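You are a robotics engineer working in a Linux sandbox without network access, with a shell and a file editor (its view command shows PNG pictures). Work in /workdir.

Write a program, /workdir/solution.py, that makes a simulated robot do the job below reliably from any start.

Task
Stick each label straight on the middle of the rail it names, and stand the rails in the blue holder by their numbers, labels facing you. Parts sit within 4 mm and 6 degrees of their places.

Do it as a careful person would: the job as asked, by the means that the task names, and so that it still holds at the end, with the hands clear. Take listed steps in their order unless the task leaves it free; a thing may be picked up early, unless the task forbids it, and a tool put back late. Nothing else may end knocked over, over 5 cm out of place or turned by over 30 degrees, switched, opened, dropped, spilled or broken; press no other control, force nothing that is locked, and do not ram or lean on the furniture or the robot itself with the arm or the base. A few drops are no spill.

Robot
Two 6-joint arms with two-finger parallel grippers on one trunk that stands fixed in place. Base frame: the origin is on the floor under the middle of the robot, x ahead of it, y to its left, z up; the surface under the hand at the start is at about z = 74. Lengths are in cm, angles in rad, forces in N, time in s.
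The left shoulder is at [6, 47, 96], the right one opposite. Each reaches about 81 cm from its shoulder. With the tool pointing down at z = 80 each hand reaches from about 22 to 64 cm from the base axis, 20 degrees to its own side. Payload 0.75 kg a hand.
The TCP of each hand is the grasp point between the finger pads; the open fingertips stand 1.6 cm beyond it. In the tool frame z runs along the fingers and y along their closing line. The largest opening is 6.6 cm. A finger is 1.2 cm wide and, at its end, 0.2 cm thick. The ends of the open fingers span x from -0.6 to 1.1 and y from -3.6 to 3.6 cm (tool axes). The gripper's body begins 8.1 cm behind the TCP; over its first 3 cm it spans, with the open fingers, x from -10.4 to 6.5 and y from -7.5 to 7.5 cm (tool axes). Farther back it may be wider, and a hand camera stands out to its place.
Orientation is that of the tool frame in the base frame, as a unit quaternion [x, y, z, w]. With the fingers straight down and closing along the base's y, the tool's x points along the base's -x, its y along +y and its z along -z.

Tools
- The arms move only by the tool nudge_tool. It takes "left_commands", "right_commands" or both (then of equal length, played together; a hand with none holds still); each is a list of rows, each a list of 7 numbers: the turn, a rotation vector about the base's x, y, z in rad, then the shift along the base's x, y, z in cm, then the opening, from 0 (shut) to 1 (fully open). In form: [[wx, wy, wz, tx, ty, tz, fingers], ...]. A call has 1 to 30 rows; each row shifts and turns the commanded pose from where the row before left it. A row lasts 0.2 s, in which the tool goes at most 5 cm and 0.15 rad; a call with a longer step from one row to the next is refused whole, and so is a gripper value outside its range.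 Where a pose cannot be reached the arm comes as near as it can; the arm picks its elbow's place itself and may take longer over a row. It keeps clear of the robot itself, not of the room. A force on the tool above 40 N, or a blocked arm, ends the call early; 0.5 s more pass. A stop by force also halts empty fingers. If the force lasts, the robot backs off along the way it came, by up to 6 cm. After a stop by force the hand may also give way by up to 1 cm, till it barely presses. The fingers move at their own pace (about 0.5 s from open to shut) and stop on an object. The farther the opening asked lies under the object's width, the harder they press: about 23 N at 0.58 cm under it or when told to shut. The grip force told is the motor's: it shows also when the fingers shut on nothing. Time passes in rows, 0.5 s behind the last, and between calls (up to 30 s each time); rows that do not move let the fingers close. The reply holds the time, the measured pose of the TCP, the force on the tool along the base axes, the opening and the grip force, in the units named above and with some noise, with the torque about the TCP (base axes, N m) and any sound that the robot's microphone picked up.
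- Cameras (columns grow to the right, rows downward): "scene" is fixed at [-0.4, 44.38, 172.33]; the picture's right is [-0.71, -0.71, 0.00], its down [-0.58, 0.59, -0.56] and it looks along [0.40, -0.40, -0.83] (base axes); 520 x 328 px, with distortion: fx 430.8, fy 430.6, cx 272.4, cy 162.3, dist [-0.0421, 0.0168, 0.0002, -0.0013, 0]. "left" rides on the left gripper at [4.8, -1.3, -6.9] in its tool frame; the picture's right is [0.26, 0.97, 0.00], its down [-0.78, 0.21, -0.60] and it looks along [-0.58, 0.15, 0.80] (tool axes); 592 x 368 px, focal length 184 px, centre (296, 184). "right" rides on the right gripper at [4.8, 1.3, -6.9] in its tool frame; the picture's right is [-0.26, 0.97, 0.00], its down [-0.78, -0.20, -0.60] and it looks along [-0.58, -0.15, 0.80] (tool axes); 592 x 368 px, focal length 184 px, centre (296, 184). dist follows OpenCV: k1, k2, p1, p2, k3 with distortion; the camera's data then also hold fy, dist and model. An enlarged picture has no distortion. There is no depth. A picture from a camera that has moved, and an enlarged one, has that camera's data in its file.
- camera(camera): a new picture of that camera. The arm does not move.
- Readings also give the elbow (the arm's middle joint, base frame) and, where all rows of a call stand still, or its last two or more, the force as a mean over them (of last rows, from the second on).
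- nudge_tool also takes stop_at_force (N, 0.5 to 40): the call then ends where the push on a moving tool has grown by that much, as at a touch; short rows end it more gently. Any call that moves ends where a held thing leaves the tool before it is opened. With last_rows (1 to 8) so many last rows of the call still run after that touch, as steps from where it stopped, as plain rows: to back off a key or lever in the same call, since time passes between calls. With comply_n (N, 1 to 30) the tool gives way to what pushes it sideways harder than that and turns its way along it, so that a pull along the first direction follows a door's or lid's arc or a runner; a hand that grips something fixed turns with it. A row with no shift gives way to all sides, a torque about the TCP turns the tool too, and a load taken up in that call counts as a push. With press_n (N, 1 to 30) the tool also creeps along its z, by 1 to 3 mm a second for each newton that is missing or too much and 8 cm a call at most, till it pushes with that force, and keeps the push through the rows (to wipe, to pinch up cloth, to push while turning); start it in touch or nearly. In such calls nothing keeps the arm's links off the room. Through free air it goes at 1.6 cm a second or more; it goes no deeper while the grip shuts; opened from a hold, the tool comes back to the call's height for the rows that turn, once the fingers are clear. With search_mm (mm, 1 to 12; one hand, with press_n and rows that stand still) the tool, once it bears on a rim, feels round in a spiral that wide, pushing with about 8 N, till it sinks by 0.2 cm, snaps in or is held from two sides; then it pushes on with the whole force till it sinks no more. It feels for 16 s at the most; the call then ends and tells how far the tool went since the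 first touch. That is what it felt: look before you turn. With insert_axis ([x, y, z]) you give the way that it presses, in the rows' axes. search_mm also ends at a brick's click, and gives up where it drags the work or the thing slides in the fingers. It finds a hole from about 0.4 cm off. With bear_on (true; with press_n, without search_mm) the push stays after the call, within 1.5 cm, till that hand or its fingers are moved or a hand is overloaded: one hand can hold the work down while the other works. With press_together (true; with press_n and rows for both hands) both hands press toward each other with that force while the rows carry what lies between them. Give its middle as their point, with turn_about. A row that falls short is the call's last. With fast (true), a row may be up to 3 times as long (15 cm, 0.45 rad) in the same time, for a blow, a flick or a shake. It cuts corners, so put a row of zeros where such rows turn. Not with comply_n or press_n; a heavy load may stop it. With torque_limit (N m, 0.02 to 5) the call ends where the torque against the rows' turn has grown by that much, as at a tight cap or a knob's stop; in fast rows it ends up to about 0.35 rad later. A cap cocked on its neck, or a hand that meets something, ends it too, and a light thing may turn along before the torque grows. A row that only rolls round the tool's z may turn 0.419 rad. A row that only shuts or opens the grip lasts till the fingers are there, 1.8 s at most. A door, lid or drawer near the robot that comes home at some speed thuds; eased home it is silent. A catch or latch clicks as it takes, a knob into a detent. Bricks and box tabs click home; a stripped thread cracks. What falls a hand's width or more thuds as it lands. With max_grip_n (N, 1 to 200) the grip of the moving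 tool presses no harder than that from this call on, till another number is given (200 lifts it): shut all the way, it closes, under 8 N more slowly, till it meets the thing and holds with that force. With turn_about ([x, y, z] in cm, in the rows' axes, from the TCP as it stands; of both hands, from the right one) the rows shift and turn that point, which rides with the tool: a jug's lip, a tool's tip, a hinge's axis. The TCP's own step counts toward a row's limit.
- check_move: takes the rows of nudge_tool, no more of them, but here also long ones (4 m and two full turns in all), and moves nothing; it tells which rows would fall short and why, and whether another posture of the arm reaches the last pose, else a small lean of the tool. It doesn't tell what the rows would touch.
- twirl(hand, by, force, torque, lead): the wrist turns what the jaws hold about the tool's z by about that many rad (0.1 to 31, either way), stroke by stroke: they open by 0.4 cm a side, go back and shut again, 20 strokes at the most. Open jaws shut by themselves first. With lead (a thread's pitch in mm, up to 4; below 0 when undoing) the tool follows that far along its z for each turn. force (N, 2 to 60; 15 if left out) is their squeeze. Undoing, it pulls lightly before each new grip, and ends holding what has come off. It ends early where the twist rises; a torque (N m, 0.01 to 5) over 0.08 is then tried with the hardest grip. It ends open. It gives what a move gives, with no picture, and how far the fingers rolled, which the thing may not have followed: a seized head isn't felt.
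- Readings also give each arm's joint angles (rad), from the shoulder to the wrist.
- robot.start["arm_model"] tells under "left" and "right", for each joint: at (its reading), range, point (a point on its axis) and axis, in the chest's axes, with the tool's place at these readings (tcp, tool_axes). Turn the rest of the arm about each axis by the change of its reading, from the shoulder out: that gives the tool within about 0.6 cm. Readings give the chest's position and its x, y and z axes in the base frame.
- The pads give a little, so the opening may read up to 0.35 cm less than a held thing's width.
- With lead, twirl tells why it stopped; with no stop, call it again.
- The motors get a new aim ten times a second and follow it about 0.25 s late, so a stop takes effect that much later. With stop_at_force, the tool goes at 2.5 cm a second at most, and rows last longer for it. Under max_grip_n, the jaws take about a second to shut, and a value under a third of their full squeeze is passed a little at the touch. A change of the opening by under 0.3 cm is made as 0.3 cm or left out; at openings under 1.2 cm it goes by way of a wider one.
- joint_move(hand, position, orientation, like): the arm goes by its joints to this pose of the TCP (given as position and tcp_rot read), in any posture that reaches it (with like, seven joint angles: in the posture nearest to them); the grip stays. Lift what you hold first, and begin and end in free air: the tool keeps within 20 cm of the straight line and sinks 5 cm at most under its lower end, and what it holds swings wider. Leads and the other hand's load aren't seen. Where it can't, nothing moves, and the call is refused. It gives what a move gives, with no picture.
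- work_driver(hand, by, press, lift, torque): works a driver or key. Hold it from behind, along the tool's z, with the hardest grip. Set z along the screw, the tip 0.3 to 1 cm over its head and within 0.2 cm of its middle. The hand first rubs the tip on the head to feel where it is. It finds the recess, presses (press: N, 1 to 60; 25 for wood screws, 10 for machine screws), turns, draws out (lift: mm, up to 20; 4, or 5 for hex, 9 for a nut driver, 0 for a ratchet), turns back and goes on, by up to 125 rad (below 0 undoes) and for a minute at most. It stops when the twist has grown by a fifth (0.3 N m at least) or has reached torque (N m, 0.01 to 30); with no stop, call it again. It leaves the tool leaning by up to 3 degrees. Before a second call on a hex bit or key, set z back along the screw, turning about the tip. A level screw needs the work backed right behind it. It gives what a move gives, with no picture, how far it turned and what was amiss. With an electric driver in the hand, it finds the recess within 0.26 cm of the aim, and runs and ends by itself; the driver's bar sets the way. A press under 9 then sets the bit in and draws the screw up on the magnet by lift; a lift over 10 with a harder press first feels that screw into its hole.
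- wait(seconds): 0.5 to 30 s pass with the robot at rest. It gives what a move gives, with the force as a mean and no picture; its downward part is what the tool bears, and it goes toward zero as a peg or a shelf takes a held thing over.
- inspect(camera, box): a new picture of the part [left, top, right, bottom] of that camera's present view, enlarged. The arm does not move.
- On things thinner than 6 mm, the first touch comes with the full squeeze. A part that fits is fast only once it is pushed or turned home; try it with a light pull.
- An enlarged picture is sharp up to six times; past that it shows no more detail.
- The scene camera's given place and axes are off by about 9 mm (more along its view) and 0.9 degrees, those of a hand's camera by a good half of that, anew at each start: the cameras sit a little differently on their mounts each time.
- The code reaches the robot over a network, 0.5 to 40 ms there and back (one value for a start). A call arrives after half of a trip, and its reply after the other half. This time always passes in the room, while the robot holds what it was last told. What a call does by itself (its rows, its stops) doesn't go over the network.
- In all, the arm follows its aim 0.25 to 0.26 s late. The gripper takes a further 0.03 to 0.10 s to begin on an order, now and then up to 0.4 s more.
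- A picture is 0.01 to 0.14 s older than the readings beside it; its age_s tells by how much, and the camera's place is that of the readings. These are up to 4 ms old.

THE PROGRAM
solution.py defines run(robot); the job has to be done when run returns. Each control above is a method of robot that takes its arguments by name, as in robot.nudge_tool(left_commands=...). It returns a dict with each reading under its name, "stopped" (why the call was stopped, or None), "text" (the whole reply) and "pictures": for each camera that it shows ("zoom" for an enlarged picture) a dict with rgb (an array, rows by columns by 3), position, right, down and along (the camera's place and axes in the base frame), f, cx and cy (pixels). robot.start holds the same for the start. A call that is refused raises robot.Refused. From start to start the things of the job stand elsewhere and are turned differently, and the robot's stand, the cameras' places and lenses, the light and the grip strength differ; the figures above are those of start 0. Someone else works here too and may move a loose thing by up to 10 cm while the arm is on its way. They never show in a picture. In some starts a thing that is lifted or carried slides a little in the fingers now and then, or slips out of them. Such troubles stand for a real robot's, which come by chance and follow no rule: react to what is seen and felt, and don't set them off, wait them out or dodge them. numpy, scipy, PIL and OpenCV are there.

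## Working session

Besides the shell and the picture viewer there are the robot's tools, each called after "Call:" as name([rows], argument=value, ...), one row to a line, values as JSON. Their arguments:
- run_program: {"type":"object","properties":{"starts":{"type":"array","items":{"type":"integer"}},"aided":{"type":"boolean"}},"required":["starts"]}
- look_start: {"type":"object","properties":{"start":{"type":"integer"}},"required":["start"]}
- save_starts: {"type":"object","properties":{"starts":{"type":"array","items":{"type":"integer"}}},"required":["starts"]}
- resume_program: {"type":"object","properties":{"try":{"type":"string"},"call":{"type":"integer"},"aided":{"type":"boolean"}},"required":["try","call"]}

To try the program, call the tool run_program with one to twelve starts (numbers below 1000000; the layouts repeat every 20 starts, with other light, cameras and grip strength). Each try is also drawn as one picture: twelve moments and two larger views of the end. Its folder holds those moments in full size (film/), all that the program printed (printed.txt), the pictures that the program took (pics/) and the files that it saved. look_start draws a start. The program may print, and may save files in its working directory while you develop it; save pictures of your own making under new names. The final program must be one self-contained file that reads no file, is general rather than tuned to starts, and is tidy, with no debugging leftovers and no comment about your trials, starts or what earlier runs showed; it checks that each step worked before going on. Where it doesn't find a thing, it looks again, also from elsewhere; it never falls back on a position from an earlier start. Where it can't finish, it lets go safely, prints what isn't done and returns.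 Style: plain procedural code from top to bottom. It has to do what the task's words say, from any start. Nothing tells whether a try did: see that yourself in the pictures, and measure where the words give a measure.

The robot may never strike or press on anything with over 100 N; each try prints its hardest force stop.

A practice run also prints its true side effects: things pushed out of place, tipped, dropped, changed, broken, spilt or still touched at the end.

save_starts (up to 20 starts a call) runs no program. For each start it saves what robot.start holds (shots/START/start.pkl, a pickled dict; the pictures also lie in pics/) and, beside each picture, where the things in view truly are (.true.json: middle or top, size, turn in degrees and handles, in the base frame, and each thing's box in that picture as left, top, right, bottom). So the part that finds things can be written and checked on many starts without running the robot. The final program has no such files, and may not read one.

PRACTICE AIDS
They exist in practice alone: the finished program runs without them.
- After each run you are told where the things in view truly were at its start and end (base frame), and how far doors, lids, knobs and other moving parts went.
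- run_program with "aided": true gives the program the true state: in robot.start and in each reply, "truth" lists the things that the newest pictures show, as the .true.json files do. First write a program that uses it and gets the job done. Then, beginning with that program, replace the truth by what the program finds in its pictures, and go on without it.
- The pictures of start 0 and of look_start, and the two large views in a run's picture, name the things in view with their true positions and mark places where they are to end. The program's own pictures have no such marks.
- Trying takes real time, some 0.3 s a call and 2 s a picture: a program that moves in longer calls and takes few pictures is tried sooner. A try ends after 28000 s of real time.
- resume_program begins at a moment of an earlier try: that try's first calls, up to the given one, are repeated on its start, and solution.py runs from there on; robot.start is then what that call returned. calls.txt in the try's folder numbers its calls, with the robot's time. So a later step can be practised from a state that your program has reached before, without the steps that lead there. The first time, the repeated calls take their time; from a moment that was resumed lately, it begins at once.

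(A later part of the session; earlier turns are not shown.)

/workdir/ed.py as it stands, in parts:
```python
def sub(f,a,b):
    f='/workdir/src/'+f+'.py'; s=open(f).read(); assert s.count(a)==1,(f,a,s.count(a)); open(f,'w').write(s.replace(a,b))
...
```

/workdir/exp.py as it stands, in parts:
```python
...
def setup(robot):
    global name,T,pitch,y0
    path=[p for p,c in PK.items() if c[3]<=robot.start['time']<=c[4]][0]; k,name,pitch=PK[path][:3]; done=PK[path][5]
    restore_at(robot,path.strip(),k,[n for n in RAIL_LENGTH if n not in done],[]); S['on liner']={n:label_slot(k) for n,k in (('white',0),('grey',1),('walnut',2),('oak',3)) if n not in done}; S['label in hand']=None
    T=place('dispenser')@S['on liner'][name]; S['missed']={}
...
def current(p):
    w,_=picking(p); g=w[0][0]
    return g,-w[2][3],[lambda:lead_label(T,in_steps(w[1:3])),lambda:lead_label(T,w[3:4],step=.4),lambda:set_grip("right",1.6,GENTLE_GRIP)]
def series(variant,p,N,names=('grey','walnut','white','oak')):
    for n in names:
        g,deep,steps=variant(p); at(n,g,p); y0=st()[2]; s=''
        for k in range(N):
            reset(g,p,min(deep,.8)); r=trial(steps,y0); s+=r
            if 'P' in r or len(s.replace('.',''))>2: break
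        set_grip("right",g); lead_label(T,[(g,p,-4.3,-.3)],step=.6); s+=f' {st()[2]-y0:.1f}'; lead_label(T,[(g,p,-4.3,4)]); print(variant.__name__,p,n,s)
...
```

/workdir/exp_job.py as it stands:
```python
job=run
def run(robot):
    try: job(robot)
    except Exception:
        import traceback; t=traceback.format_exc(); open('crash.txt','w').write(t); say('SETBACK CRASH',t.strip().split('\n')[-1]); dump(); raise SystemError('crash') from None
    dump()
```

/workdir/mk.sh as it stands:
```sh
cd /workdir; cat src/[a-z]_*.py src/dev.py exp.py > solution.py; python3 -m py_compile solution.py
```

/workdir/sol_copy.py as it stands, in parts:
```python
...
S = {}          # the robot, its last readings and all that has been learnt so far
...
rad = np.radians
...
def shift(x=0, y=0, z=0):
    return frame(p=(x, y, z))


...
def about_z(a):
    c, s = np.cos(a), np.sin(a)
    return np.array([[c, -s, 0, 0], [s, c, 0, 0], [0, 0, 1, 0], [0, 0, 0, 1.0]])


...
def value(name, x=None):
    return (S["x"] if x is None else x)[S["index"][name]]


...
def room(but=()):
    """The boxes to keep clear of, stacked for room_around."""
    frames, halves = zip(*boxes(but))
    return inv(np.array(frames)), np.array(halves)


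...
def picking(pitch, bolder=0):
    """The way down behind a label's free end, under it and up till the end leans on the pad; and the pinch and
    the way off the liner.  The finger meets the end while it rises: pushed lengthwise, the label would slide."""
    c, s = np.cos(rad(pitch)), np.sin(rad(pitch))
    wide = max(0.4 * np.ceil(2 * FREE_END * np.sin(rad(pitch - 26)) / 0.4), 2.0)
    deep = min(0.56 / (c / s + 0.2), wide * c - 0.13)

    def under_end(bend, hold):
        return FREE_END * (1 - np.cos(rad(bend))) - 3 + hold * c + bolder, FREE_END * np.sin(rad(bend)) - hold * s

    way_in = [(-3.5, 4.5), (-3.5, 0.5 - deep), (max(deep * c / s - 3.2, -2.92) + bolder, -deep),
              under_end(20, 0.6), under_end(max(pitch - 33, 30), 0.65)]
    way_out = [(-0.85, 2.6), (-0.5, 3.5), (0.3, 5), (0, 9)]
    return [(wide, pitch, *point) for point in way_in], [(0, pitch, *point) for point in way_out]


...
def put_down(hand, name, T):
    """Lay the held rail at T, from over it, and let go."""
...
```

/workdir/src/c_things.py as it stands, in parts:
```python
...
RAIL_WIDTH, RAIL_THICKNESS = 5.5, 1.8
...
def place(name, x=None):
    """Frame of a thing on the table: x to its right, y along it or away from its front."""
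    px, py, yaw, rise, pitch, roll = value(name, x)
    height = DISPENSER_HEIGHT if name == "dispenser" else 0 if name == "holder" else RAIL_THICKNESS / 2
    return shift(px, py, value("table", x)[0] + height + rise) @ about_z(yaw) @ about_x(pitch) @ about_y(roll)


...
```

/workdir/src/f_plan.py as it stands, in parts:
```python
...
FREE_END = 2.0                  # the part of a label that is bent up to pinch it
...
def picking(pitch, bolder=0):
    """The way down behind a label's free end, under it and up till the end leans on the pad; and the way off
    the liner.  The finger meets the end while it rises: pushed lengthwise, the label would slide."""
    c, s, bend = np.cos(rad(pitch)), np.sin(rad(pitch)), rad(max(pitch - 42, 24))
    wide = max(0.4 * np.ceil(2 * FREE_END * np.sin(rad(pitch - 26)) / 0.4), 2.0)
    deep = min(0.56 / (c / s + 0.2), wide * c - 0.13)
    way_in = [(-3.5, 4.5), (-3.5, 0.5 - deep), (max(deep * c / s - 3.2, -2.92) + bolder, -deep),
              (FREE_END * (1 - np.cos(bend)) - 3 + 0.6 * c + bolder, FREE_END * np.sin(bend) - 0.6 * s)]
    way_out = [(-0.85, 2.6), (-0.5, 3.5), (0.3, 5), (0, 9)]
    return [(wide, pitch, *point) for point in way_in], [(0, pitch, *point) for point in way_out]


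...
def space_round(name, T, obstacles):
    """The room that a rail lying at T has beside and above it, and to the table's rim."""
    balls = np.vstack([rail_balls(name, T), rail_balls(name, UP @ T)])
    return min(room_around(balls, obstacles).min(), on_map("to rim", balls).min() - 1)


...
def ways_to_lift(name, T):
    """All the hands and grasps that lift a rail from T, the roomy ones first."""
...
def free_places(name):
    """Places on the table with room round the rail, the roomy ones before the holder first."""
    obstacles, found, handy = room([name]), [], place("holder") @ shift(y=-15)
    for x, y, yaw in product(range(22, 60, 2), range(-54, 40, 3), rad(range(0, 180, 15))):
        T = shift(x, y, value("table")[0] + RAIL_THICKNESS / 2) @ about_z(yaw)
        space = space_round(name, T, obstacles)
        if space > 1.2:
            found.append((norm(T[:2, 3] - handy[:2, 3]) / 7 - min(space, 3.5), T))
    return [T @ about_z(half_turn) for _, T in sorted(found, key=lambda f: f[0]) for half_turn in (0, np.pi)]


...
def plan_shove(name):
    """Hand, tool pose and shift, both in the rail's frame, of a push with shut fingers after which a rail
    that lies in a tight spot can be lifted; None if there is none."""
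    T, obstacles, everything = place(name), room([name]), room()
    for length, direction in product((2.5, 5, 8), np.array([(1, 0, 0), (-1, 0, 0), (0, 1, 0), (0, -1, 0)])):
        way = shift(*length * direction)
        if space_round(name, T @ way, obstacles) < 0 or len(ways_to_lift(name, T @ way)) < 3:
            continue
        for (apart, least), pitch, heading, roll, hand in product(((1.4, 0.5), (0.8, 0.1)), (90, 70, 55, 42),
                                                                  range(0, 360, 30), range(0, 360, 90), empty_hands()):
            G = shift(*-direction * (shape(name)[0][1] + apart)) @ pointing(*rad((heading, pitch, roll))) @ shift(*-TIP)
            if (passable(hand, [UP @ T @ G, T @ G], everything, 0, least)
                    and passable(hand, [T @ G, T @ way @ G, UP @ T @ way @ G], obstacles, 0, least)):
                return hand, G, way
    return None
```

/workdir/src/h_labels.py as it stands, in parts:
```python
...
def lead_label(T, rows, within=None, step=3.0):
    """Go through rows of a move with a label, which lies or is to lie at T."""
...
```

```bash
cd /workdir && cat src/a_base.py src/i_job.py
```

```text
"""Label the four rails and stand them in the blue holder.

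Lengths are in cm and poses are 4 x 4 matrices in the base frame.  The arms' readings are off by
some degrees, so one Kalman filter learns each arm's joint offsets and camera mount together with
the places of the things, from the edges that the hand cameras see.
"""
import re
from itertools import cycle, islice, permutations, product

import cv2
import numpy as np

S = {}          # the robot, its last readings and all that has been learnt so far
HANDS = ("left", "right")


class Trouble(Exception):
    """A step did not work."""


class DeadEnd(Trouble):
    """A step can't be taken as things stand."""


# ---------------------------------------------------------------- geometry

inv = np.linalg.inv
norm = np.linalg.norm
rad = np.radians


def unit(v):
    return np.array(v, float) / norm(v)


def wrap(angle):
    return (angle + np.pi) % (2 * np.pi) - np.pi


def turn(vector):
    return cv2.Rodrigues(np.array(vector, float))[0]


def turn_vector(R):
    v = np.array([R[2, 1] - R[1, 2], R[0, 2] - R[2, 0], R[1, 0] - R[0, 1]]) / 2
    sine, cosine = norm(v), (np.trace(R) - 1) / 2
    if cosine < -0.99:
        return cv2.Rodrigues(R)[0].ravel()
    return v * (np.arctan2(sine, cosine) / sine if sine > 1e-9 else 1)


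def frame(R=np.eye(3), p=(0, 0, 0)):
    T = np.eye(4)
    T[:3, :3], T[:3, 3] = R, p
    return T


def shift(x=0, y=0, z=0):
    return frame(p=(x, y, z))


def about_x(a):
    c, s = np.cos(a), np.sin(a)
    return np.array([[1, 0, 0, 0], [0, c, -s, 0], [0, s, c, 0], [0, 0, 0, 1.0]])


def about_y(a):
    c, s = np.cos(a), np.sin(a)
    return np.array([[c, 0, s, 0], [0, 1, 0, 0], [-s, 0, c, 0], [0, 0, 0, 1.0]])


def about_z(a):
    c, s = np.cos(a), np.sin(a)
    return np.array([[c, -s, 0, 0], [s, c, 0, 0], [0, 0, 1, 0], [0, 0, 0, 1.0]])


def apply(T, points):
    return np.asarray(points, float) @ T[:3, :3].T + T[:3, 3]


def small_move(d):
    return frame(turn(d[3:]), d[:3])


def difference(A, B):
    """The shift and turn, in the axes of A, that lead from A to B."""
    D = inv(A) @ B
    return np.r_[D[:3, 3], turn_vector(D[:3, :3])]


def between(A, B, share):
    return A @ small_move(difference(A, B) * share)


def pointing(heading, pitch, roll=0):
    """Fingers along a heading, pitched below the level; at roll 0 the camera is underneath."""
    return about_z(heading) @ about_y(np.pi / 2 + pitch) @ about_z(roll)


def yaw_of(v):
    return np.arctan2(v[1], v[0])


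# ---------------------------------------------------------------- the arms

SHOULDER = {"left": np.array([6.0, 47.0, 96.0]), "right": np.array([6.0, -47.0, 96.0])}
UPPER_ARM, ELBOW_BEND, FOREARM, HAND = 30.585, 0.19595, 30.0, 19.97
JOINT_RANGE = np.array([[-3.05, -1.81, 0.04, -3.05, -1.83, -3.05], [3.05, 1.22, 3.1, 3.05, 2.19, 3.05]])
FRICTION_LAG = np.array([0.0025, 0.012, 0.0065, 0.004, 0.005, 0.003])
FULL_GAP = 6.6
TIP = np.array([0.36, 0.0, 1.5])       # middle of the shut fingertips in the tool frame


def forward(hand, q):
    a, b = q[1] + ELBOW_BEND, q[1] + q[2]
    wrist = shift(UPPER_ARM * np.sin(a) + FOREARM * np.sin(b), 0, UPPER_ARM * np.cos(a) + FOREARM * np.cos(b))
    return (shift(*SHOULDER[hand]) @ about_z(q[0]) @ wrist @ about_y(b) @ about_z(q[3])
            @ about_y(q[4]) @ about_z(q[5]) @ shift(z=HAND))


def inverse(hand, T):
    """Joint angles with the elbow up and the wrist bent down; None where the arm is too short.
    It is never quite stretched, or the elbow might snap through."""
    wrist = T[:3, 3] - HAND * T[:3, 2] - SHOULDER[hand]
    if not 2 < norm(wrist) < UPPER_ARM + FOREARM + 1:
        return None
    waist, lean, d = yaw_of(wrist), np.arccos(unit(wrist)[2]), min(norm(wrist), UPPER_ARM + FOREARM - 1.1)
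    a = lean - np.arccos((UPPER_ARM ** 2 + d * d - FOREARM ** 2) / (2 * UPPER_ARM * d))
    b = lean + np.arccos((FOREARM ** 2 + d * d - UPPER_ARM ** 2) / (2 * FOREARM * d))
    M = (about_z(waist) @ about_y(b)).T[:3, :3] @ T[:3, :3]
    return np.array([waist, a - ELBOW_BEND, b - a + ELBOW_BEND, np.arctan2(M[1, 2], M[0, 2]),
                     np.arccos(np.clip(M[2, 2], -1, 1)), np.arctan2(M[2, 1], -M[2, 0])])


def joints(hand):
    q = np.array(S["reading"][hand + "_joint angles"])[[0, 1, 3, 4, 5, 6]]
    return q * [-1, 1, 1, -1, 1, -1] if hand == "left" else q


def gap(hand):
    return S["reading"][hand + "_finger_gap"]


def joint_errors(hand, q, x=None):
    """True minus read joint angles: fixed offsets, and a sag that grows with the reach."""
    e = value(hand, x)
    a, b = np.sin(q[1] + ELBOW_BEND), np.sin(q[1] + q[2])
    return e[:6] + [0, e[6] * (a + b - 1.2), e[7] * (b - 0.9), 0, 0, 0]


def tool_pose(hand):
    q = joints(hand)
    return forward(hand, q + joint_errors(hand, q))


def joints_for(hand, T):
    """What the joints have to read for the tool to be truly at T; None if out of reach."""
    q = inverse(hand, T)
    if q is None:
        return None
    q = q - joint_errors(hand, q)
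    return q if (q > JOINT_RANGE[0]).all() and (q < JOINT_RANGE[1]).all() else None


# ---------------------------------------------------------------- the filter

def add_unknown(name, mean, spread):
    """Enter an unknown in the filter, or forget what was known of it."""
    if name not in S["index"]:
        n = len(S["x"])
        S["index"][name] = slice(n, n + len(mean))
        S["x"], S["P"] = np.pad(S["x"], (0, len(mean))), np.pad(S["P"], (0, len(mean)))
    i = S["index"][name]
    S["x"][i] = mean
    S["P"][i, :] = S["P"][:, i] = 0
    S["P"][i, i] = np.diag(np.square(spread))


def value(name, x=None):
    return (S["x"] if x is None else x)[S["index"][name]]


def sensitivity(pose_of, names, x):
    """The pose that the state x stands for, and how it changes with the named unknowns."""
    T, H = pose_of(x), np.zeros((6, len(x)))
    for name in names:
        for k in range(S["index"][name].start, S["index"][name].stop):
            nudged = x.copy()
            nudged[k] += 1e-4
            H[:, k] = difference(T, pose_of(nudged)) / 1e-4
    return T, H


def learn(pose_of, names, seen, noise):
    """An iterated Kalman update from a seen pose; one too far from the expected is left out."""
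    x = S["x"]
    for _ in range(3):
        expected, H = sensitivity(pose_of, names, x)
        residual = difference(expected, seen) + H @ (x - S["x"])
        weight = inv(H @ S["P"] @ H.T + noise)
        gain = S["P"] @ H.T @ weight
        x = S["x"] + gain @ residual
    if not residual @ weight @ residual < 45:
        return False
    P = S["P"] - gain @ H @ S["P"]
    S["x"], S["P"] = x, (P + P.T) / 2
    return True


# ---------------------------------------------------------------- moving

def play(hand, rows, **options):
    for k in range(0, len(rows), 30):
        part = [[float(v) for v in row] for row in rows[k:k + 30]]
        S["reading"] = S["robot"].nudge_tool(**{hand + "_commands": part}, **options)
        if S["reading"]["stopped"]:
            stop_note(hand)  # DEV
            return False
    return True


def rows_through(hand, path):
    poses = [forward(hand, q) for q in path]
    return np.array([np.r_[turn_vector(B[:3, :3] @ A[:3, :3].T), B[:3, 3] - A[:3, 3], S["grip"][hand]]
                     for A, B in zip(poses, poses[1:])])


def shortfall(hand, poses):
    """By how much the robot would fall short of the poses in order to keep clear of itself."""
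    path = [joints_for(hand, T) for T in poses]
    if any(q is None for q in path):
        return np.inf
    rows = rows_through(hand, [*np.linspace(joints(hand), path[0], 9), *path[1:]])
    text = S["robot"].check_move(**{hand + "_commands": rows.tolist()})["text"]
    return max((float(cm) for row, cm in re.findall(r"row (\d+): [^;]*; short by ([\d.]+)", text) if int(row) >= 8),
               default=0)


def rows_along(hand, path, step=4.5):
    """Rows that follow a path of joint angles."""
    rows = []
    for q0, q1 in zip(path, path[1:]):
        for n in range(1, 200):
            part = rows_through(hand, np.linspace(q0, q1, n + 1))
            if (norm(part[:, :3], axis=1).max() < 0.14 and norm(part[:, 3:6], axis=1).max() < step
                    and np.abs(q1 - q0).max() / n < 0.2):
                break
        rows += list(part)
    return rows


def with_opening(hand, rows, opening):
    """The same move, with the fingers going to a new opening on the way."""
    change = opening / FULL_GAP - S["grip"][hand]
    stages = max(1, int(abs(change) * FULL_GAP / 0.4))
    parts = -(-stages // len(rows))
    rows = np.repeat(np.array(rows) / parts, parts, axis=0)
    rows[:, 6] = S["grip"][hand] + change * np.ceil(np.arange(1, len(rows) + 1) * stages / len(rows)) / stages
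    rows[:, 6], S["grip"][hand] = np.clip(rows[:, 6], 0, 1), opening / FULL_GAP
    return rows


def follow(hand, path, step=4.5, opening=None):
    """Lead the joints along a path; each one's command runs ahead by what friction holds back.
    What they fall short beyond that is made up for in the next move."""
    commands, last = [joints(hand) + S["lead"][hand]], joints(hand)
    for q in path:
        moves = np.abs(q - last) > 0.0016
        lead = 0.85 * FRICTION_LAG * np.sign(q - last) * moves
        last = np.where(moves, q, last)
        commands.append(last + lead)
    rows = rows_along(hand, commands, step)
    done = play(hand, rows if opening is None else with_opening(hand, rows, opening))
    S["lead"][hand] = np.clip(commands[-1] - joints(hand), -FRICTION_LAG, FRICTION_LAG) if done else np.zeros(6)
    return done


def settle(hand, q, within=0.1, tries=8):
    """Each move ends a little off by chance: try again till the tool is near enough."""
    for k in range(tries):
        d = difference(forward(hand, joints(hand)), forward(hand, q))
        if norm(d[:3]) < within * (1 + k / tries) and norm(d[3:]) < 0.01 + within / 15:
            break
        if k > 1 and norm(d[:3]) > within + 1:
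            raise Trouble(f"the {hand} arm is held back")
        follow(hand, [q])


def line(hand, poses, step=3.0):
    """Joint path on which the tool goes straight from pose to pose; None if it can't."""
    path = []
    for A, B in zip(poses, poses[1:]):
        d = difference(A, B)
        n = int(max(norm(d[:3]) / step, norm(d[3:]) / 0.12)) + 1
        path += [joints_for(hand, between(A, B, k / n)) for k in range(1, n + 1)]
    if any(q is None for q in path) or (len(path) > 1 and np.abs(np.diff(path, axis=0)).max() > 1):
        return None
    return path


def slide(hand, *poses, step=3.0, within=0.1, **options):
    """Go in straight lines through the poses, and settle on the last unless within is None."""
    path = line(hand, [tool_pose(hand), *poses], step)
    if path is None:
        raise Trouble(f"the {hand} arm can't reach")
    done = follow(hand, path, **options)
    if done and within:
        settle(hand, path[-1], within)
    return done


def creep(hand, goal, step=0.35, slack=0.8):
    """Go straight to a pose in small steps, which the arm keeps to best; False if the tool is held back."""
    start = tool_pose(hand)
    count = int(norm(difference(start, goal)[:3]) / step) + 1
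    for k in range(1, count + 1):
        T = between(start, goal, k / count)
        if not slide(hand, T, within=None) or norm(difference(tool_pose(hand), T)[:3]) > slack:
            return False
    return True


def press(hand, rows=(), force=4):
    """Bear down, and keep that up through the rows."""
    play(hand, [[0] * 6 + [S["grip"][hand]]] * 6 + list(rows), press_n=force, insert_axis=[0, 0, -1])
    show("dab", hand)  # DEV


def set_grip(hand, opening, force=200):
    S["grip"][hand] = opening / FULL_GAP
    play(hand, [[0] * 6 + [S["grip"][hand]]], max_grip_n=force)


# ---------------------------------------------------------------- the job

def advance(name):
    """Take the next step with a rail: bring it to a place that suits, label it, or stand it."""
    if S["where"].get(name) in HANDS:
        return put_back(S["where"][name], name)
    for thing in (name, "holder"):
        if thing not in S["where"] or thing in S["lost"]:
            search(thing, ["right", "left"])
            return S["lost"].discard(thing)
    grasps = end_grasps(name)

    def stands_freely(T):
        return plan_standing(name, T, grasps, 0.3)

    def stands(T):
        return plan_standing(name, T, grasps, -np.inf)

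    def labels(T):
        return can_label(name, T)

    def suits_both(T):
        return labels(T) and stands_freely(T)

    if name in S["pressed"]:
        needs = [(stands_freely, None), (stands, None)]
    else:
        needs = [(labels, None)] if name in S["on rail"] else [(suits_both, 800), (labels, None)]
    for suits, tries in needs:
        T = next((T for T in directions(name, place(name)) if not leans(name) and suits(T)), None)
        if T is None:
            if plan := plan_carry(name, suits, tries):
                say("carry", name, plan[0], plan[3][:2, 3].round(0))  # DEV
                return carry(name, *plan)
        elif name in S["pressed"]:
            say("raise", name, suits(T)[0], np.round(suits(T)[2:], 1))  # DEV
            return stand(name, *suits(T))
        elif name in S["on rail"]:
            return press_label(name)
        else:
            value(name)[2] = yaw_of(T[:2, 0])
            if S["label in hand"] != name:
                pick_label(name)
            stick_label(name)
            return press_label(name)
    if len(ways_to_lift(name, place(name))) < 3 and (plan := plan_shove(name)):
        say("shove", name, plan[0], plan[2][:2, 3])  # DEV
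        return shove(name, *plan)
    raise DeadEnd(f"no way to handle the {name} rail where it lies")


def recover():
    """After a setback: note a rail that has left the working hand, and get that hand up and free."""
    hand = S["working"]
    for name in held_by(hand):
        set_grip(hand, 0)
        if grips(hand, name):
            return
    empty = not (hand == "right" and S["label in hand"])
    if empty and gap(hand) > 1:
        set_grip(hand, min(gap(hand) + 1, FULL_GAP))
    path = line(hand, [tool_pose(hand), shift(z=3) @ tool_pose(hand)])
    if path:
        follow(hand, path)
    if empty:
        set_grip(hand, FULL_GAP)


def work():
    """Do the rails one by one, the short ones first, so that no finger works beside a taller one."""
    setbacks = dict.fromkeys(RAIL_LENGTH, 0)
    for _ in range(80):
        todo = [name for name in RAIL_LENGTH if S["where"].get(name) != "holder" or name in S["lost"]]
        todo = held_by(S["working"]) or [name for name in todo if S["label in hand"] in (name, None)]
        name = min(todo, key=lambda n: setbacks[n] // 3, default=None)
        if name is None or setbacks[name] >= 12:
            return
        try:
            advance(name)
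        except (Trouble, S["robot"].Refused) as trouble:
            if DEV.get("m", 0) > 10: return  # DEV
            say("SETBACK", trouble); mishap(name)  # DEV
            setbacks[name] += 3 if isinstance(trouble, DeadEnd) else 1
            recover()


def finish():
    """Set down what a hand may still hold, and take both hands out of the way."""
    for hand in sorted(HANDS, key=lambda h: h != S["working"]):
        if held_by(hand):
            play(hand, [[0, 0, 0, 0, 0, -1, 0]] * 30, stop_at_force=15)
            set_grip(hand, FULL_GAP)
            grips(hand, held_by(hand)[0])
            recover()
        park(hand)


def run(robot):
    begin(robot)
    for steps in ((survey, study_labels, work), (finish,)):
        try:
            for step in steps:
                step()
        except (Trouble, robot.Refused) as trouble:
            print("Stopped:", trouble)
    for name in RAIL_LENGTH:
        if name not in S["on rail"]:
            print(f"Not done: the {name} rail has no label.")
        elif name not in S["true"]:
            print(f"Not done: the label was not seen true on the middle of the {name} rail.")
        if S["where"].get(name) != "holder" or name in S["lost"]:
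            print(f"Not done: the {name} rail is not in the holder.")
```

```bash
cd /workdir && cat ed.py && cat > e2.py <<'EOF'
from ed import *
sub('f_plan','''    c, s, bend = np.cos(rad(pitch)), np.sin(rad(pitch)), rad(max(pitch - 42, 24))
''','''    c, s = np.cos(rad(pitch)), np.sin(rad(pitch))
''')
sub('f_plan','''    way_in = [(-3.5, 4.5), (-3.5, 0.5 - deep), (max(deep * c / s - 3.2, -2.92) + bolder, -deep),
              (FREE_END * (1 - np.cos(bend)) - 3 + 0.6 * c + bolder, FREE_END * np.sin(bend) - 0.6 * s)]
''','''    way_in = [(-3.5, 4.5), (-3.5, 0.5 - deep), (max(deep * c / s - 3.2, -2.92) + bolder, -deep)]
    way_in += [(FREE_END * (1 - np.cos(bend)) - 3 + hold * c + bolder, FREE_END * np.sin(bend) - hold * s)
               for bend, hold in ((rad(20), 0.6), (rad(max(pitch - 33, 30)), 0.65))]
''')
EOF
python3 e2.py && python3 - <<'EOF'
s=open('/workdir/exp_pk.py').read()
s=s.replace('lambda:lead_label(T,w[3:4],step=.4),lambda:set_grip','lambda:lead_label(T,w[3:4],step=.4),lambda:lead_label(T,w[4:5],step=.4),lambda:set_grip')
open('/workdir/exp_pk.py','w').write(s)
EOF
cat exp_pk.py - > exp.py <<'EOF'
def run(robot):
    setup(robot); series(current,75,18,('grey','walnut')); series(current,65,18,('white','oak'))
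EOF
bash mk.sh; cat src/g_rails.py
```

```text
def sub(f,a,b):
    f='/workdir/src/'+f+'.py'; s=open(f).read(); assert s.count(a)==1,(f,a,s.count(a)); open(f,'w').write(s.replace(a,b))
def cut(f,a,b,new):
    f='/workdir/src/'+f+'.py'; s=open(f).read(); i=s.index(a); j=s.index(b,i) if b else len(s); open(f,'w').write(s[:i]+new+s[j:])


# ---------------------------------------------------------------- handling the rails

def check_place(hand, name, planned):
    """Measure a thing that the hand is about to work on; it has to be where the plan has it."""
    here = tool_pose(hand)
    seen = sight(look(hand), name)
    if not seen:
        slide(hand, shift(z=3) @ here, within=None)
        search(name, [hand] + [other for other in HANDS if other != hand])
    off = difference(planned, place(name))
    say("check", name, off[[0, 1, 5]].round(2), seen)  # DEV
    if S["where"][name] != "table" or norm(off[:2]) > 1.5 or norm(off[3:]) > 0.12:
        raise Trouble(f"the {name} is not where it was")
    if not seen:
        take_turn(hand)
        travel(hand, here, 0.15)


def grips(hand, name):
    """Whether the rail is between the fingers; if not, it has to be looked for."""
    if abs(gap(hand) - RAIL_WIDTH) < 0.35:
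        return True
    if S["where"][name] == hand:
        set_place(name, pose(name))
        S["fallen"].add(name)
    S["lost"].add(name)
    return False


def check_grip(hand, name):
    if not grips(hand, name):
        raise Trouble(f"the {name} rail is not in the fingers")


def mask_held(view, name):
    cover(view, view["hidden"], apply(inv(mount(view["hand"])) @ in_hand(), corners(shape(name)[0][1])), 2)
    return view


def sight_held(hand, name, box=None):
    """Measure how the rail lies in the hand; returns the picture, or None if it doesn't show that."""
    for part in (box, None):
        check_grip(hand, name)
        view = look(hand, part)
        for scale, share in ((1, 0.86), (4, 0.75), (1, 0.6)):
            add_unknown("slip", value("slip") * (0, 1, 1, 1, 0, 0),
                        (0.05, 0.25 * scale, 0.15 * scale, 0.04 * scale, 0.01, 0.01))
            if measure(view, in_sight(view, name, pose(name), model_of(name)),
                       lambda x: inv(mount(hand, x)) @ in_hand(x), ["slip", hand + " camera"], view["hidden"],
                       least=(40, share)):
                say("slip", value("slip").round(2))  # DEV
                return view
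        say("held rail not measured")  # DEV
        set_grip(hand, 0)
    check_grip(hand, name)
    return None


def check_held(hand, name, box=None):
    view = sight_held(hand, name, box)
    if view is None:
        raise Trouble(f"can't see how the {name} rail lies in the hand")
    return view


def haul(hand, name, poses):
    """Take the held rail through poses."""
    if not slide(hand, *[T @ inv(in_hand()) for T in poses], step=2.0, within=None):
        raise Trouble(f"the {hand} arm was stopped with the {name} rail")


def take(hand, name, G):
    """Grip a lying rail across its width."""
    planned = place(name)
    take_turn(hand)
    set_grip(hand, FULL_GAP)
    travel(hand, UP @ planned @ G)
    check_place(hand, name, planned)
    slide(hand, shift(z=2.4) @ place(name) @ G, within=0.15)
    check_place(hand, name, place(name))
    if not creep(hand, place(name) @ G):
        raise Trouble(f"the fingers met something at the {name} rail")
    set_grip(hand, 0)
    show("shut", hand)  # DEV
    check_grip(hand, name)
    S["where"][name], S["grasp"], S["way"] = hand, G, [place(name)]
    add_unknown("slip", np.zeros(6), np.zeros(6))


def put_down(hand, name, T):
    """Lay the held rail at T, from over it, and let go."""
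    sight_held(hand, name)
    slide(hand, shift(z=1.2) @ T @ inv(in_hand()), within=0.25)
    slide(hand, shift(z=0.05) @ T @ inv(in_hand()), step=1.0, within=None)
    check_grip(hand, name)
    set_place(name, pose(name))
    set_grip(hand, FULL_GAP)
    S["fallen"].discard(name)
    slide(hand, UP @ tool_pose(hand), within=None)
    check_place(hand, name, place(name))


def put_back(hand, name):
    """Take a held rail back the way it came and let go of it."""
    check_grip(hand, name)
    nearest = 1 + np.argmin([norm(difference(pose(name), T) * (1, 1, 1, 15, 15, 15)) for T in S["way"][1:]])
    travel(hand, S["way"][nearest] @ inv(in_hand()))
    haul(hand, name, S["way"][nearest:0:-1])
    put_down(hand, name, S["way"][0])


def carry(name, hand, G, lift, goal):
    planned = place(name)
    take(hand, name, G)
    S["way"] += [place(name) @ inv(planned) @ T for T in lift]
    haul(hand, name, S["way"][1:])
    check_held(hand, name)
    travel(hand, UP @ goal @ G)
    put_down(hand, name, goal)


def shove(name, hand, G, way):
    """Push a rail along the table, out of a tight spot."""
    planned = place(name)
    take_turn(hand)
    set_grip(hand, 4)
    travel(hand, UP @ planned @ G)
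    check_place(hand, name, planned)
    set_grip(hand, 0)
    T = place(name)
    if creep(hand, T @ G):
        creep(hand, T @ way @ shift(*0.8 * unit(way[:3, 3])) @ G, 0.7)
        set_place(name, T @ way, (0.7, 0.7, 0.1))
    slide(hand, UP @ tool_pose(hand), within=None)
    set_grip(hand, 4)
    check_place(hand, name, T @ way)


def sight_over_holder(hand, name):
    """Measure the held rail and the holder; False if the holder doesn't show."""
    view = check_held(hand, name, FINGER_BOX)
    seen = refine(mask_held(view, name), "holder")
    if not seen:
        doubt("holder")
        seen = refine(mask_held(look(hand), name), "holder")
    say("end", apply(inv(over_pocket(name, 0) @ shift(y=-RAIL_LENGTH[name] / 2)) @ pose(name), (0, -RAIL_LENGTH[name] / 2, 0)).round(2), S["reading"][hand + "_ft_force"])  # DEV
    return seen


def insert(hand, name):
    """Line the rail up over its pocket and lower it; where it catches on the rim, lift it and try
    again a little aside."""
    for x, z in ((0, 0), (0, 0), (0, 1), (0, -1), (1, 0), (-1, 0), (1, 1), (-1, -1), (1, -1), (-1, 1)):
        aside, seen = shift(0.45 * x, 0, 0.4 * z), False
        for height in (1.2, 0.7):
            slide(hand, over_pocket(name, height) @ aside @ inv(in_hand()), step=1.0, within=0.12 * height)
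            seen |= sight_over_holder(hand, name)
        if not seen:
            S["lost"].add("holder")
            raise Trouble(f"the holder is not under the {name} rail")
        for height in (0.45, 0.2, -0.05):
            slide(hand, over_pocket(name, height) @ aside @ inv(in_hand()), within=None)
        for depth in (0.9, 2.4, HOLDER_HEIGHT - POCKET_FLOOR):
            slide(hand, over_pocket(name, -depth) @ aside @ inv(in_hand()), step=1.0, within=None)
            sight_over_holder(hand, name)
            if over_pocket(name, 0)[2, 3] - pose(name)[2, 3] < 0.7 * depth - 0.15:
                break
        else:
            return
    raise Trouble(f"the {name} rail won't go into its pocket")


def stand(name, hand, G, twist, trail):
    """Take a rail by its top end, raise it and lower it into its pocket."""
    take(hand, name, G)
    poses = raising(name, place(name), twist, trail)
    S["way"] = poses + way_to_holder(name, poses[-1])
    haul(hand, name, S["way"][1:CLEAR_OF_TABLE + 1])
    check_held(hand, name, FINGER_BOX)
    haul(hand, name, S["way"][CLEAR_OF_TABLE + 1:-1])
    slide(hand, S["way"][-2] @ inv(in_hand()), step=1.0, within=0.5)
    haul(hand, name, S["way"][-1:])
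    doubt("holder")
    sight_over_holder(hand, name)
    insert(hand, name)
    set_grip(hand, 6.3)
    S["where"][name] = "holder"
    slide(hand, tool_pose(hand) @ shift(z=-4), within=None)
    if not is_standing(look(hand), name):
        S["lost"].add(name)
        raise Trouble(f"the {name} rail doesn't stand in its pocket")
```

Call:
resume_program(try="148_start227", call=98, aided=true)

```text
start 227: the program ran to its end; ended at 798 s after 687 calls; force stops 0; side effects: lb label grey does not stay where it was left; picture: runs/156_start227/film.png
truly, at the start (base frame, cm): walnut rail middle [42.7, -1.4, 74.9], turned -82.0 degrees; walnut rail label middle [47.3, -62.8, 81.6], turned -87.0 degrees; white rail middle [39.6, 23.9, 74.9], turned 5.0 degrees; white rail label middle [46.7, -50.8, 81.6], turned -87.0 degrees; oak rail middle [43.0, 7.5, 74.9], turned -90.0 degrees; oak rail label middle [47.6, -68.8, 81.6], turned -87.0 degrees; grey rail middle [32.5, -22.0, 74.9], turned 27.0 degrees; grey rail label middle [47.0, -56.8, 81.6], turned -87.0 degrees
truly, at the end (base frame, cm): walnut rail middle [42.7, -1.4, 74.9], turned -82.0 degrees; walnut rail label middle [47.3, -62.8, 81.5], turned -87.0 degrees; white rail middle [39.6, 23.9, 74.9], turned 5.0 degrees; oak rail middle [43.0, 7.5, 74.9], turned -90.0 degrees; oak rail label middle [48.2, -68.8, 82.5], turned -87.0 degrees; grey rail middle [36.5, -23.8, 74.9], turned 0.0 degrees; grey rail label middle [42.5, -69.2, 83.2], turned -92.0 degrees; part label dispenser middle [51.3, -59.6, 77.7], turned -87.0 degrees; label roll box middle [83.0, -69.0, 77.5], turned -85.0 degrees
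current 75 grey ..021 -1.7
current 75 walnut .................. 0.0
current 65 white .................. -0.1
current 65 oak .................. 0.0
```

```bash
cd /workdir && grep -n '"missed"\|"pushed"' src/*.py | head; cat sm7.py sm8.py lg2.sh; sed -n 1,40p src/e_survey.py
```

```text
src/c_things.py:292:              "on liner": {k: label_slot(k) for k in range(4)}, "label in hand": None, "working": None, "pushed": 0,
src/c_things.py:295:    S.update({key: {} for key in ("index", "grip", "lead", "mount", "where", "merit", "on rail", "missed", "table tones")})
src/h_labels.py:48:    planned, way = place("dispenser"), min(2.0, MOST_PUSHED - S["pushed"])
src/h_labels.py:61:    S["pushed"] += 0.5
src/h_labels.py:78:    S["pushed"] += max(norm(difference(T, place("dispenser"))[:2]) - 0.5, 0)
src/h_labels.py:79:    say("pushed", difference(T, place("dispenser")).round(2))  # DEV
src/h_labels.py:95:        way_in, peeling = picking(pitch, 0.1 * min(S["missed"].get(name, 0), 3))
src/h_labels.py:134:        S["on liner"][name], S["missed"][name] = left, untouched * (S["missed"].get(name, 0) + 1)
import sys,re,glob
for pat in sys.argv[1:]:
  for d in sorted(glob.glob(f'runs/{pat}*')):
    try: L=open(d+'/log.txt').read().split('\n')
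    except: continue
    out=[d[5:8]+'_'+d[14:], 'ND%d'%open(d+'/printed.txt').read().count('Not done')]
    for l in L:
        if not l.startswith('['): continue
        t,r=l.split(']',1); r=r.strip(); k=t.split('#')[1]; v=[float(x) for x in re.findall(r'-?\d+\.?\d*',r)]
        if r.startswith('pick'): out+=['|#'+k+r[5:7]+r[-2:]]
        if r.startswith('carry'): out.append('c'+r.split()[2][0].upper())
        if r.startswith('shove'): out.append('shove')
        if r.startswith('pushed'): out.append('pushed')
        if r.startswith('raise'): out.append('*')
        if r.startswith('trace') and '|' in r and int(r.split(',')[-1])>15: out.append('loose')
        if r.startswith('STOP'): out.append('<left tool>' if 'left the tool' in r else '<'+r[:60]+'>')
        if r.startswith('peel'): out.append(r.replace(' ',''))
        if r.startswith('aim'): out.append(f'a{10*v[1]:.0f}')
        if r.startswith('RELEASE'): out.append(f"r{10*v[1]:.0f}"+(f" {100*v[3]:.0f}>{100*v[6]:.0f}" if len(v)==9 else r[8:])+(f' H{v[-1]}' if v[-1]>.2 else ''))
        if r.startswith('LABEL'): out.append('=%.0f,%.0f,%.0f'%tuple(100*x for x in v))
        if r.startswith('SETBACK'):
            s='<'+r[8:].replace('the ','')[:40]+'>'
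            if s!=out[-1]: out+=['#'+k,s]
        if r.startswith('held rail not'): out.append('unmeasured')
    print(*out)
import sys,re,glob
n=0; ds=[]
for pat in sys.argv[2:]:
  for d in sorted(glob.glob(f'runs/{pat}*')):
    try: L=open(d+'/log.txt').read().split('\n')
    except: continue
    tr=None
    for l in L:
        if not l.startswith('['): continue
        t,r=l.split(']',1); r=r.strip(); k=t.split('#')[1]
        if r.startswith('pick '): p=r[5:]
        if r.startswith('trace'): tr=r[6:]
        if r.startswith('depth') and tr:
            D=float(r.split()[1]); n+=1; ds.append(D)
            if eval(sys.argv[1]): print(d[5:8],d[14:],'#'+k,p,'D',D,tr)
print(n,'picks')
bash lg.sh runs/$1 | awk -F'[# ]' -v a=$2 -v b=$3 '/^#/ && ($2>=a && $2<=b)' | sed 's/| dab [-0-9. ]*//g; s/match //' | cut -c1-${4:-150}


# ---------------------------------------------------------------- looking round

# TCP (y toward the arm's own side), heading toward the middle, pitch and roll in degrees
LOOKOUTS = [((32, 15, 106), 20, 92, 0), ((36, 10, 104), 0, 92, -90), ((38, 33, 104), 0, 88, -90),
            ((40, 25, 104), 15, 75, 0), ((32, 47, 106), 0, 92, 0)]
MORE_LOOKOUTS = [((40, 55, 104), 0, 80, -90), ((34, 8, 100), 60, 85, 0), ((34, 25, 100), 0, 108, 0),
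                 ((42, 40, 105), 10, 68, 0), ((42, 10, 104), 25, 72, 0), ((34, 30, 100), 30, 95, 90)]
FINGER_BOX = (148, 92, 444, 276)
THINGS = ("holder", "dispenser", *RAIL_LENGTH)
PRINT = np.array([(x, y, 0) for y in np.arange(1.0, 2.9, 0.1) for x in np.arange(-1.85, 1.9, 0.1)])
NUMERALS = {1: [[(0.15, 0.72), (0.52, 0.92), (0.52, 0.08)], [(0.12, 0.08), (0.92, 0.08)]],
            2: [[(0.14, 0.72), (0.27, 0.9), (0.7, 0.9), (0.84, 0.7), (0.66, 0.48), (0.14, 0.08), (0.9, 0.08)]],
            3: [[(0.14, 0.75), (0.3, 0.92), (0.7, 0.92), (0.83, 0.72), (0.6, 0.53), (0.38, 0.53), (0.7, 0.5),
                 (0.86, 0.28), (0.7, 0.08), (0.28, 0.08), (0.1, 0.25)]],
            4: [[(0.7, 0.02), (0.7, 0.93), (0.1, 0.29), (0.98, 0.29)]]}


def lookout(hand, where, heading, pitch, roll):
    side = 1 if hand == "left" else -1
    return shift(where[0], side * where[1], where[2]) @ pointing(-side * rad(heading), rad(pitch), -side * rad(roll))


def park(hand):
    travel(hand, lookout(hand, *LOOKOUTS[-1]), 1.5)


def take_turn(hand):
    """The arms work one at a time: the other one waits over its own side."""
    if S["working"] not in (hand, None):
        park(S["working"])
    S["working"] = hand


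def survey():
    """Find everything, and learn on the way how the arms and cameras really sit."""
    for hand in HANDS:
        park(hand)
    views = []
```

```bash
cd /workdir && sed -n 286,302p src/c_things.py; cat > e2.py <<'EOF'
from ed import *
sub('f_plan','''    obstacles, found, handy = room([name]), [], place("holder") @ shift(y=-15)
    for x, y, yaw in product(range(22, 60, 2), range(-54, 40, 3), rad(range(0, 180, 15))):
        T = shift(x, y, value("table")[0] + RAIL_THICKNESS / 2) @ about_z(yaw)
        space = space_round(name, T, obstacles)
        if space > 1.2:
''','''    obstacles, found, handy = room([name]), [], place("holder") @ shift(y=-15)
    for x, y, yaw in product(range(22, 60, 2), range(-54, 40, 3), rad(range(0, 180, 15))):
        T = shift(x, y, value("table")[0] + RAIL_THICKNESS / 2) @ about_z(yaw)
        space = space_round(name, T, obstacles)
        if space > 1.2 and (name, x, y) not in S["tried"]:
''')
sub('f_plan','''    """Places on the table with room round the rail, the roomy ones before the holder first."""''','''    """Places on the table not tried yet with room round the rail, the roomy ones before the holder first."""''')
sub('g_rails','''    put_down(hand, name, goal)
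''','''    put_down(hand, name, goal)
    S["tried"].add((name, *np.round(goal[:2, 3])))
''')
sub('f_plan','''    that lies in a tight spot can be lifted; None if there is none."""
    T, obstacles, everything = place(name), room([name]), room()
''','''    that lies in a tight spot can be lifted in more ways; None if there is none."""
    T, obstacles, everything = place(name), room([name]), room()
    wanted = len(ways_to_lift(name, T)) + 3
''')
sub('f_plan','len(ways_to_lift(name, T @ way)) < 3:','len(ways_to_lift(name, T @ way)) < wanted:')
sub('i_job','''    if len(ways_to_lift(name, place(name))) < 3 and (plan := plan_shove(name)):''','''    if plan := plan_shove(name):''')
EOF
python3 e2.py; cat pl3.py
```

```text
    return (S["where"].get(name) == "table" and refine(view, name)) or discover(view, name)


def begin(robot):
    S.clear()
    S.update({"robot": robot, "reading": robot.start, "x": np.zeros(0), "P": np.zeros((0, 0)),
              "on liner": {k: label_slot(k) for k in range(4)}, "label in hand": None, "working": None, "pushed": 0,
              "to clutter": np.where(GRID[..., 0] < 50, 50 - GRID[..., 0], 0)})
    S.update({key: set() for key in ("lost", "fallen", "pressed", "true")})
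    S.update({key: {} for key in ("index", "grip", "lead", "mount", "where", "merit", "on rail", "missed", "table tones")})
    add_unknown("table", [74.0], [0.15])
    for hand in HANDS:
        S["grip"][hand], S["lead"][hand] = 1.0, np.zeros(6)
        S["mount"][hand] = inv(forward(hand, joints(hand))) @ camera_frame(robot.start["pictures"][hand])
        S["table tones"][hand] = np.array([4.7, 0.1, 0.1])
        add_unknown(hand, np.zeros(8), [0.008, 0.012, 0.012, 0.03, 0.025, 0.05, 0.004, 0.006])
        add_unknown(hand + " camera", np.zeros(6), [0.3, 0.3, 0.7, 0.008, 0.008, 0.008])
from pl2 import *
import glob,re
m.say=lambda *a:None
class Did(Exception): pass
def stub(n):
    def f(*a): raise Did(n,a)
    return f
for n in ('carry','stand','shove','pick_label','stick_label','press_label'): setattr(m,n,stub(n))
def solve(name):
    out=[]
    for _ in range(5):
        try: m.advance(name)
        except Did as d:
            n,a=d.args; out.append(n)
            if n=='carry': set_place(name,a[4])
            elif n=='shove': set_place(name,place(name)@a[3])
            else: return out
        except Trouble: return out+['DEAD']
    return out+['LOOP']
def moved_place(name,rng):
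    T=place(name); ob=room([name])
    for _ in range(200):
        a,r=rng.uniform(0,6.283),rng.uniform(5,10); N=shift(r*np.cos(a),r*np.sin(a))@T
        if all(room_around(rail_balls(name,between(T,N,s)),ob)[:-1].min()>(.7 if s==1 else 0) for s in (.3,.6,1)) and on_map('to rim',rail_balls(name,N)).min()>0: return N
    return T
rng=np.random.default_rng(int(sys.argv[1])); runs={}
for d in sorted(glob.glob('runs/1[0-3]*/state.pkl')):
    d=d.split('/')[1]; L=open(f'runs/{d}/log.txt').readline()
    if "'grey': 4" in L: runs[int(d.split('start')[1])%20]=(d,int(re.search(r'#(\d+)',L)[1]))
for rep in range(int(sys.argv[2])):
  for lay,(d,k) in sorted(runs.items()):
    load(d,k)
    for name in RAIL_LENGTH:
        T0=place(name)
        for phase in ('first','label','stand'):
            S['label in hand']=name if phase=='label' else None
            if phase=='stand': S['on rail'][name]=ON_FACE; S['pressed'].add(name)
            set_place(name,T0); N=moved_place(name,rng); set_place(name,N); t=time.time(); o=solve(name)
            print(d,k,name,phase,*errors(N).round(2),'>'.join(o),round(time.time()-t),flush=True)
            if phase=='first': set_place(name,T0); solve(name); T0=place(name)
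        S['where'][name]='holder'
```

```bash
cd /workdir && cat > e2.py <<'EOF'
from ed import *
sub('c_things','("lost", "fallen", "pressed", "true")','("lost", "fallen", "tried", "pressed", "true")')
EOF
python3 e2.py; cp exp_job.py exp.py; bash mk.sh
```

```text
(no output)
```

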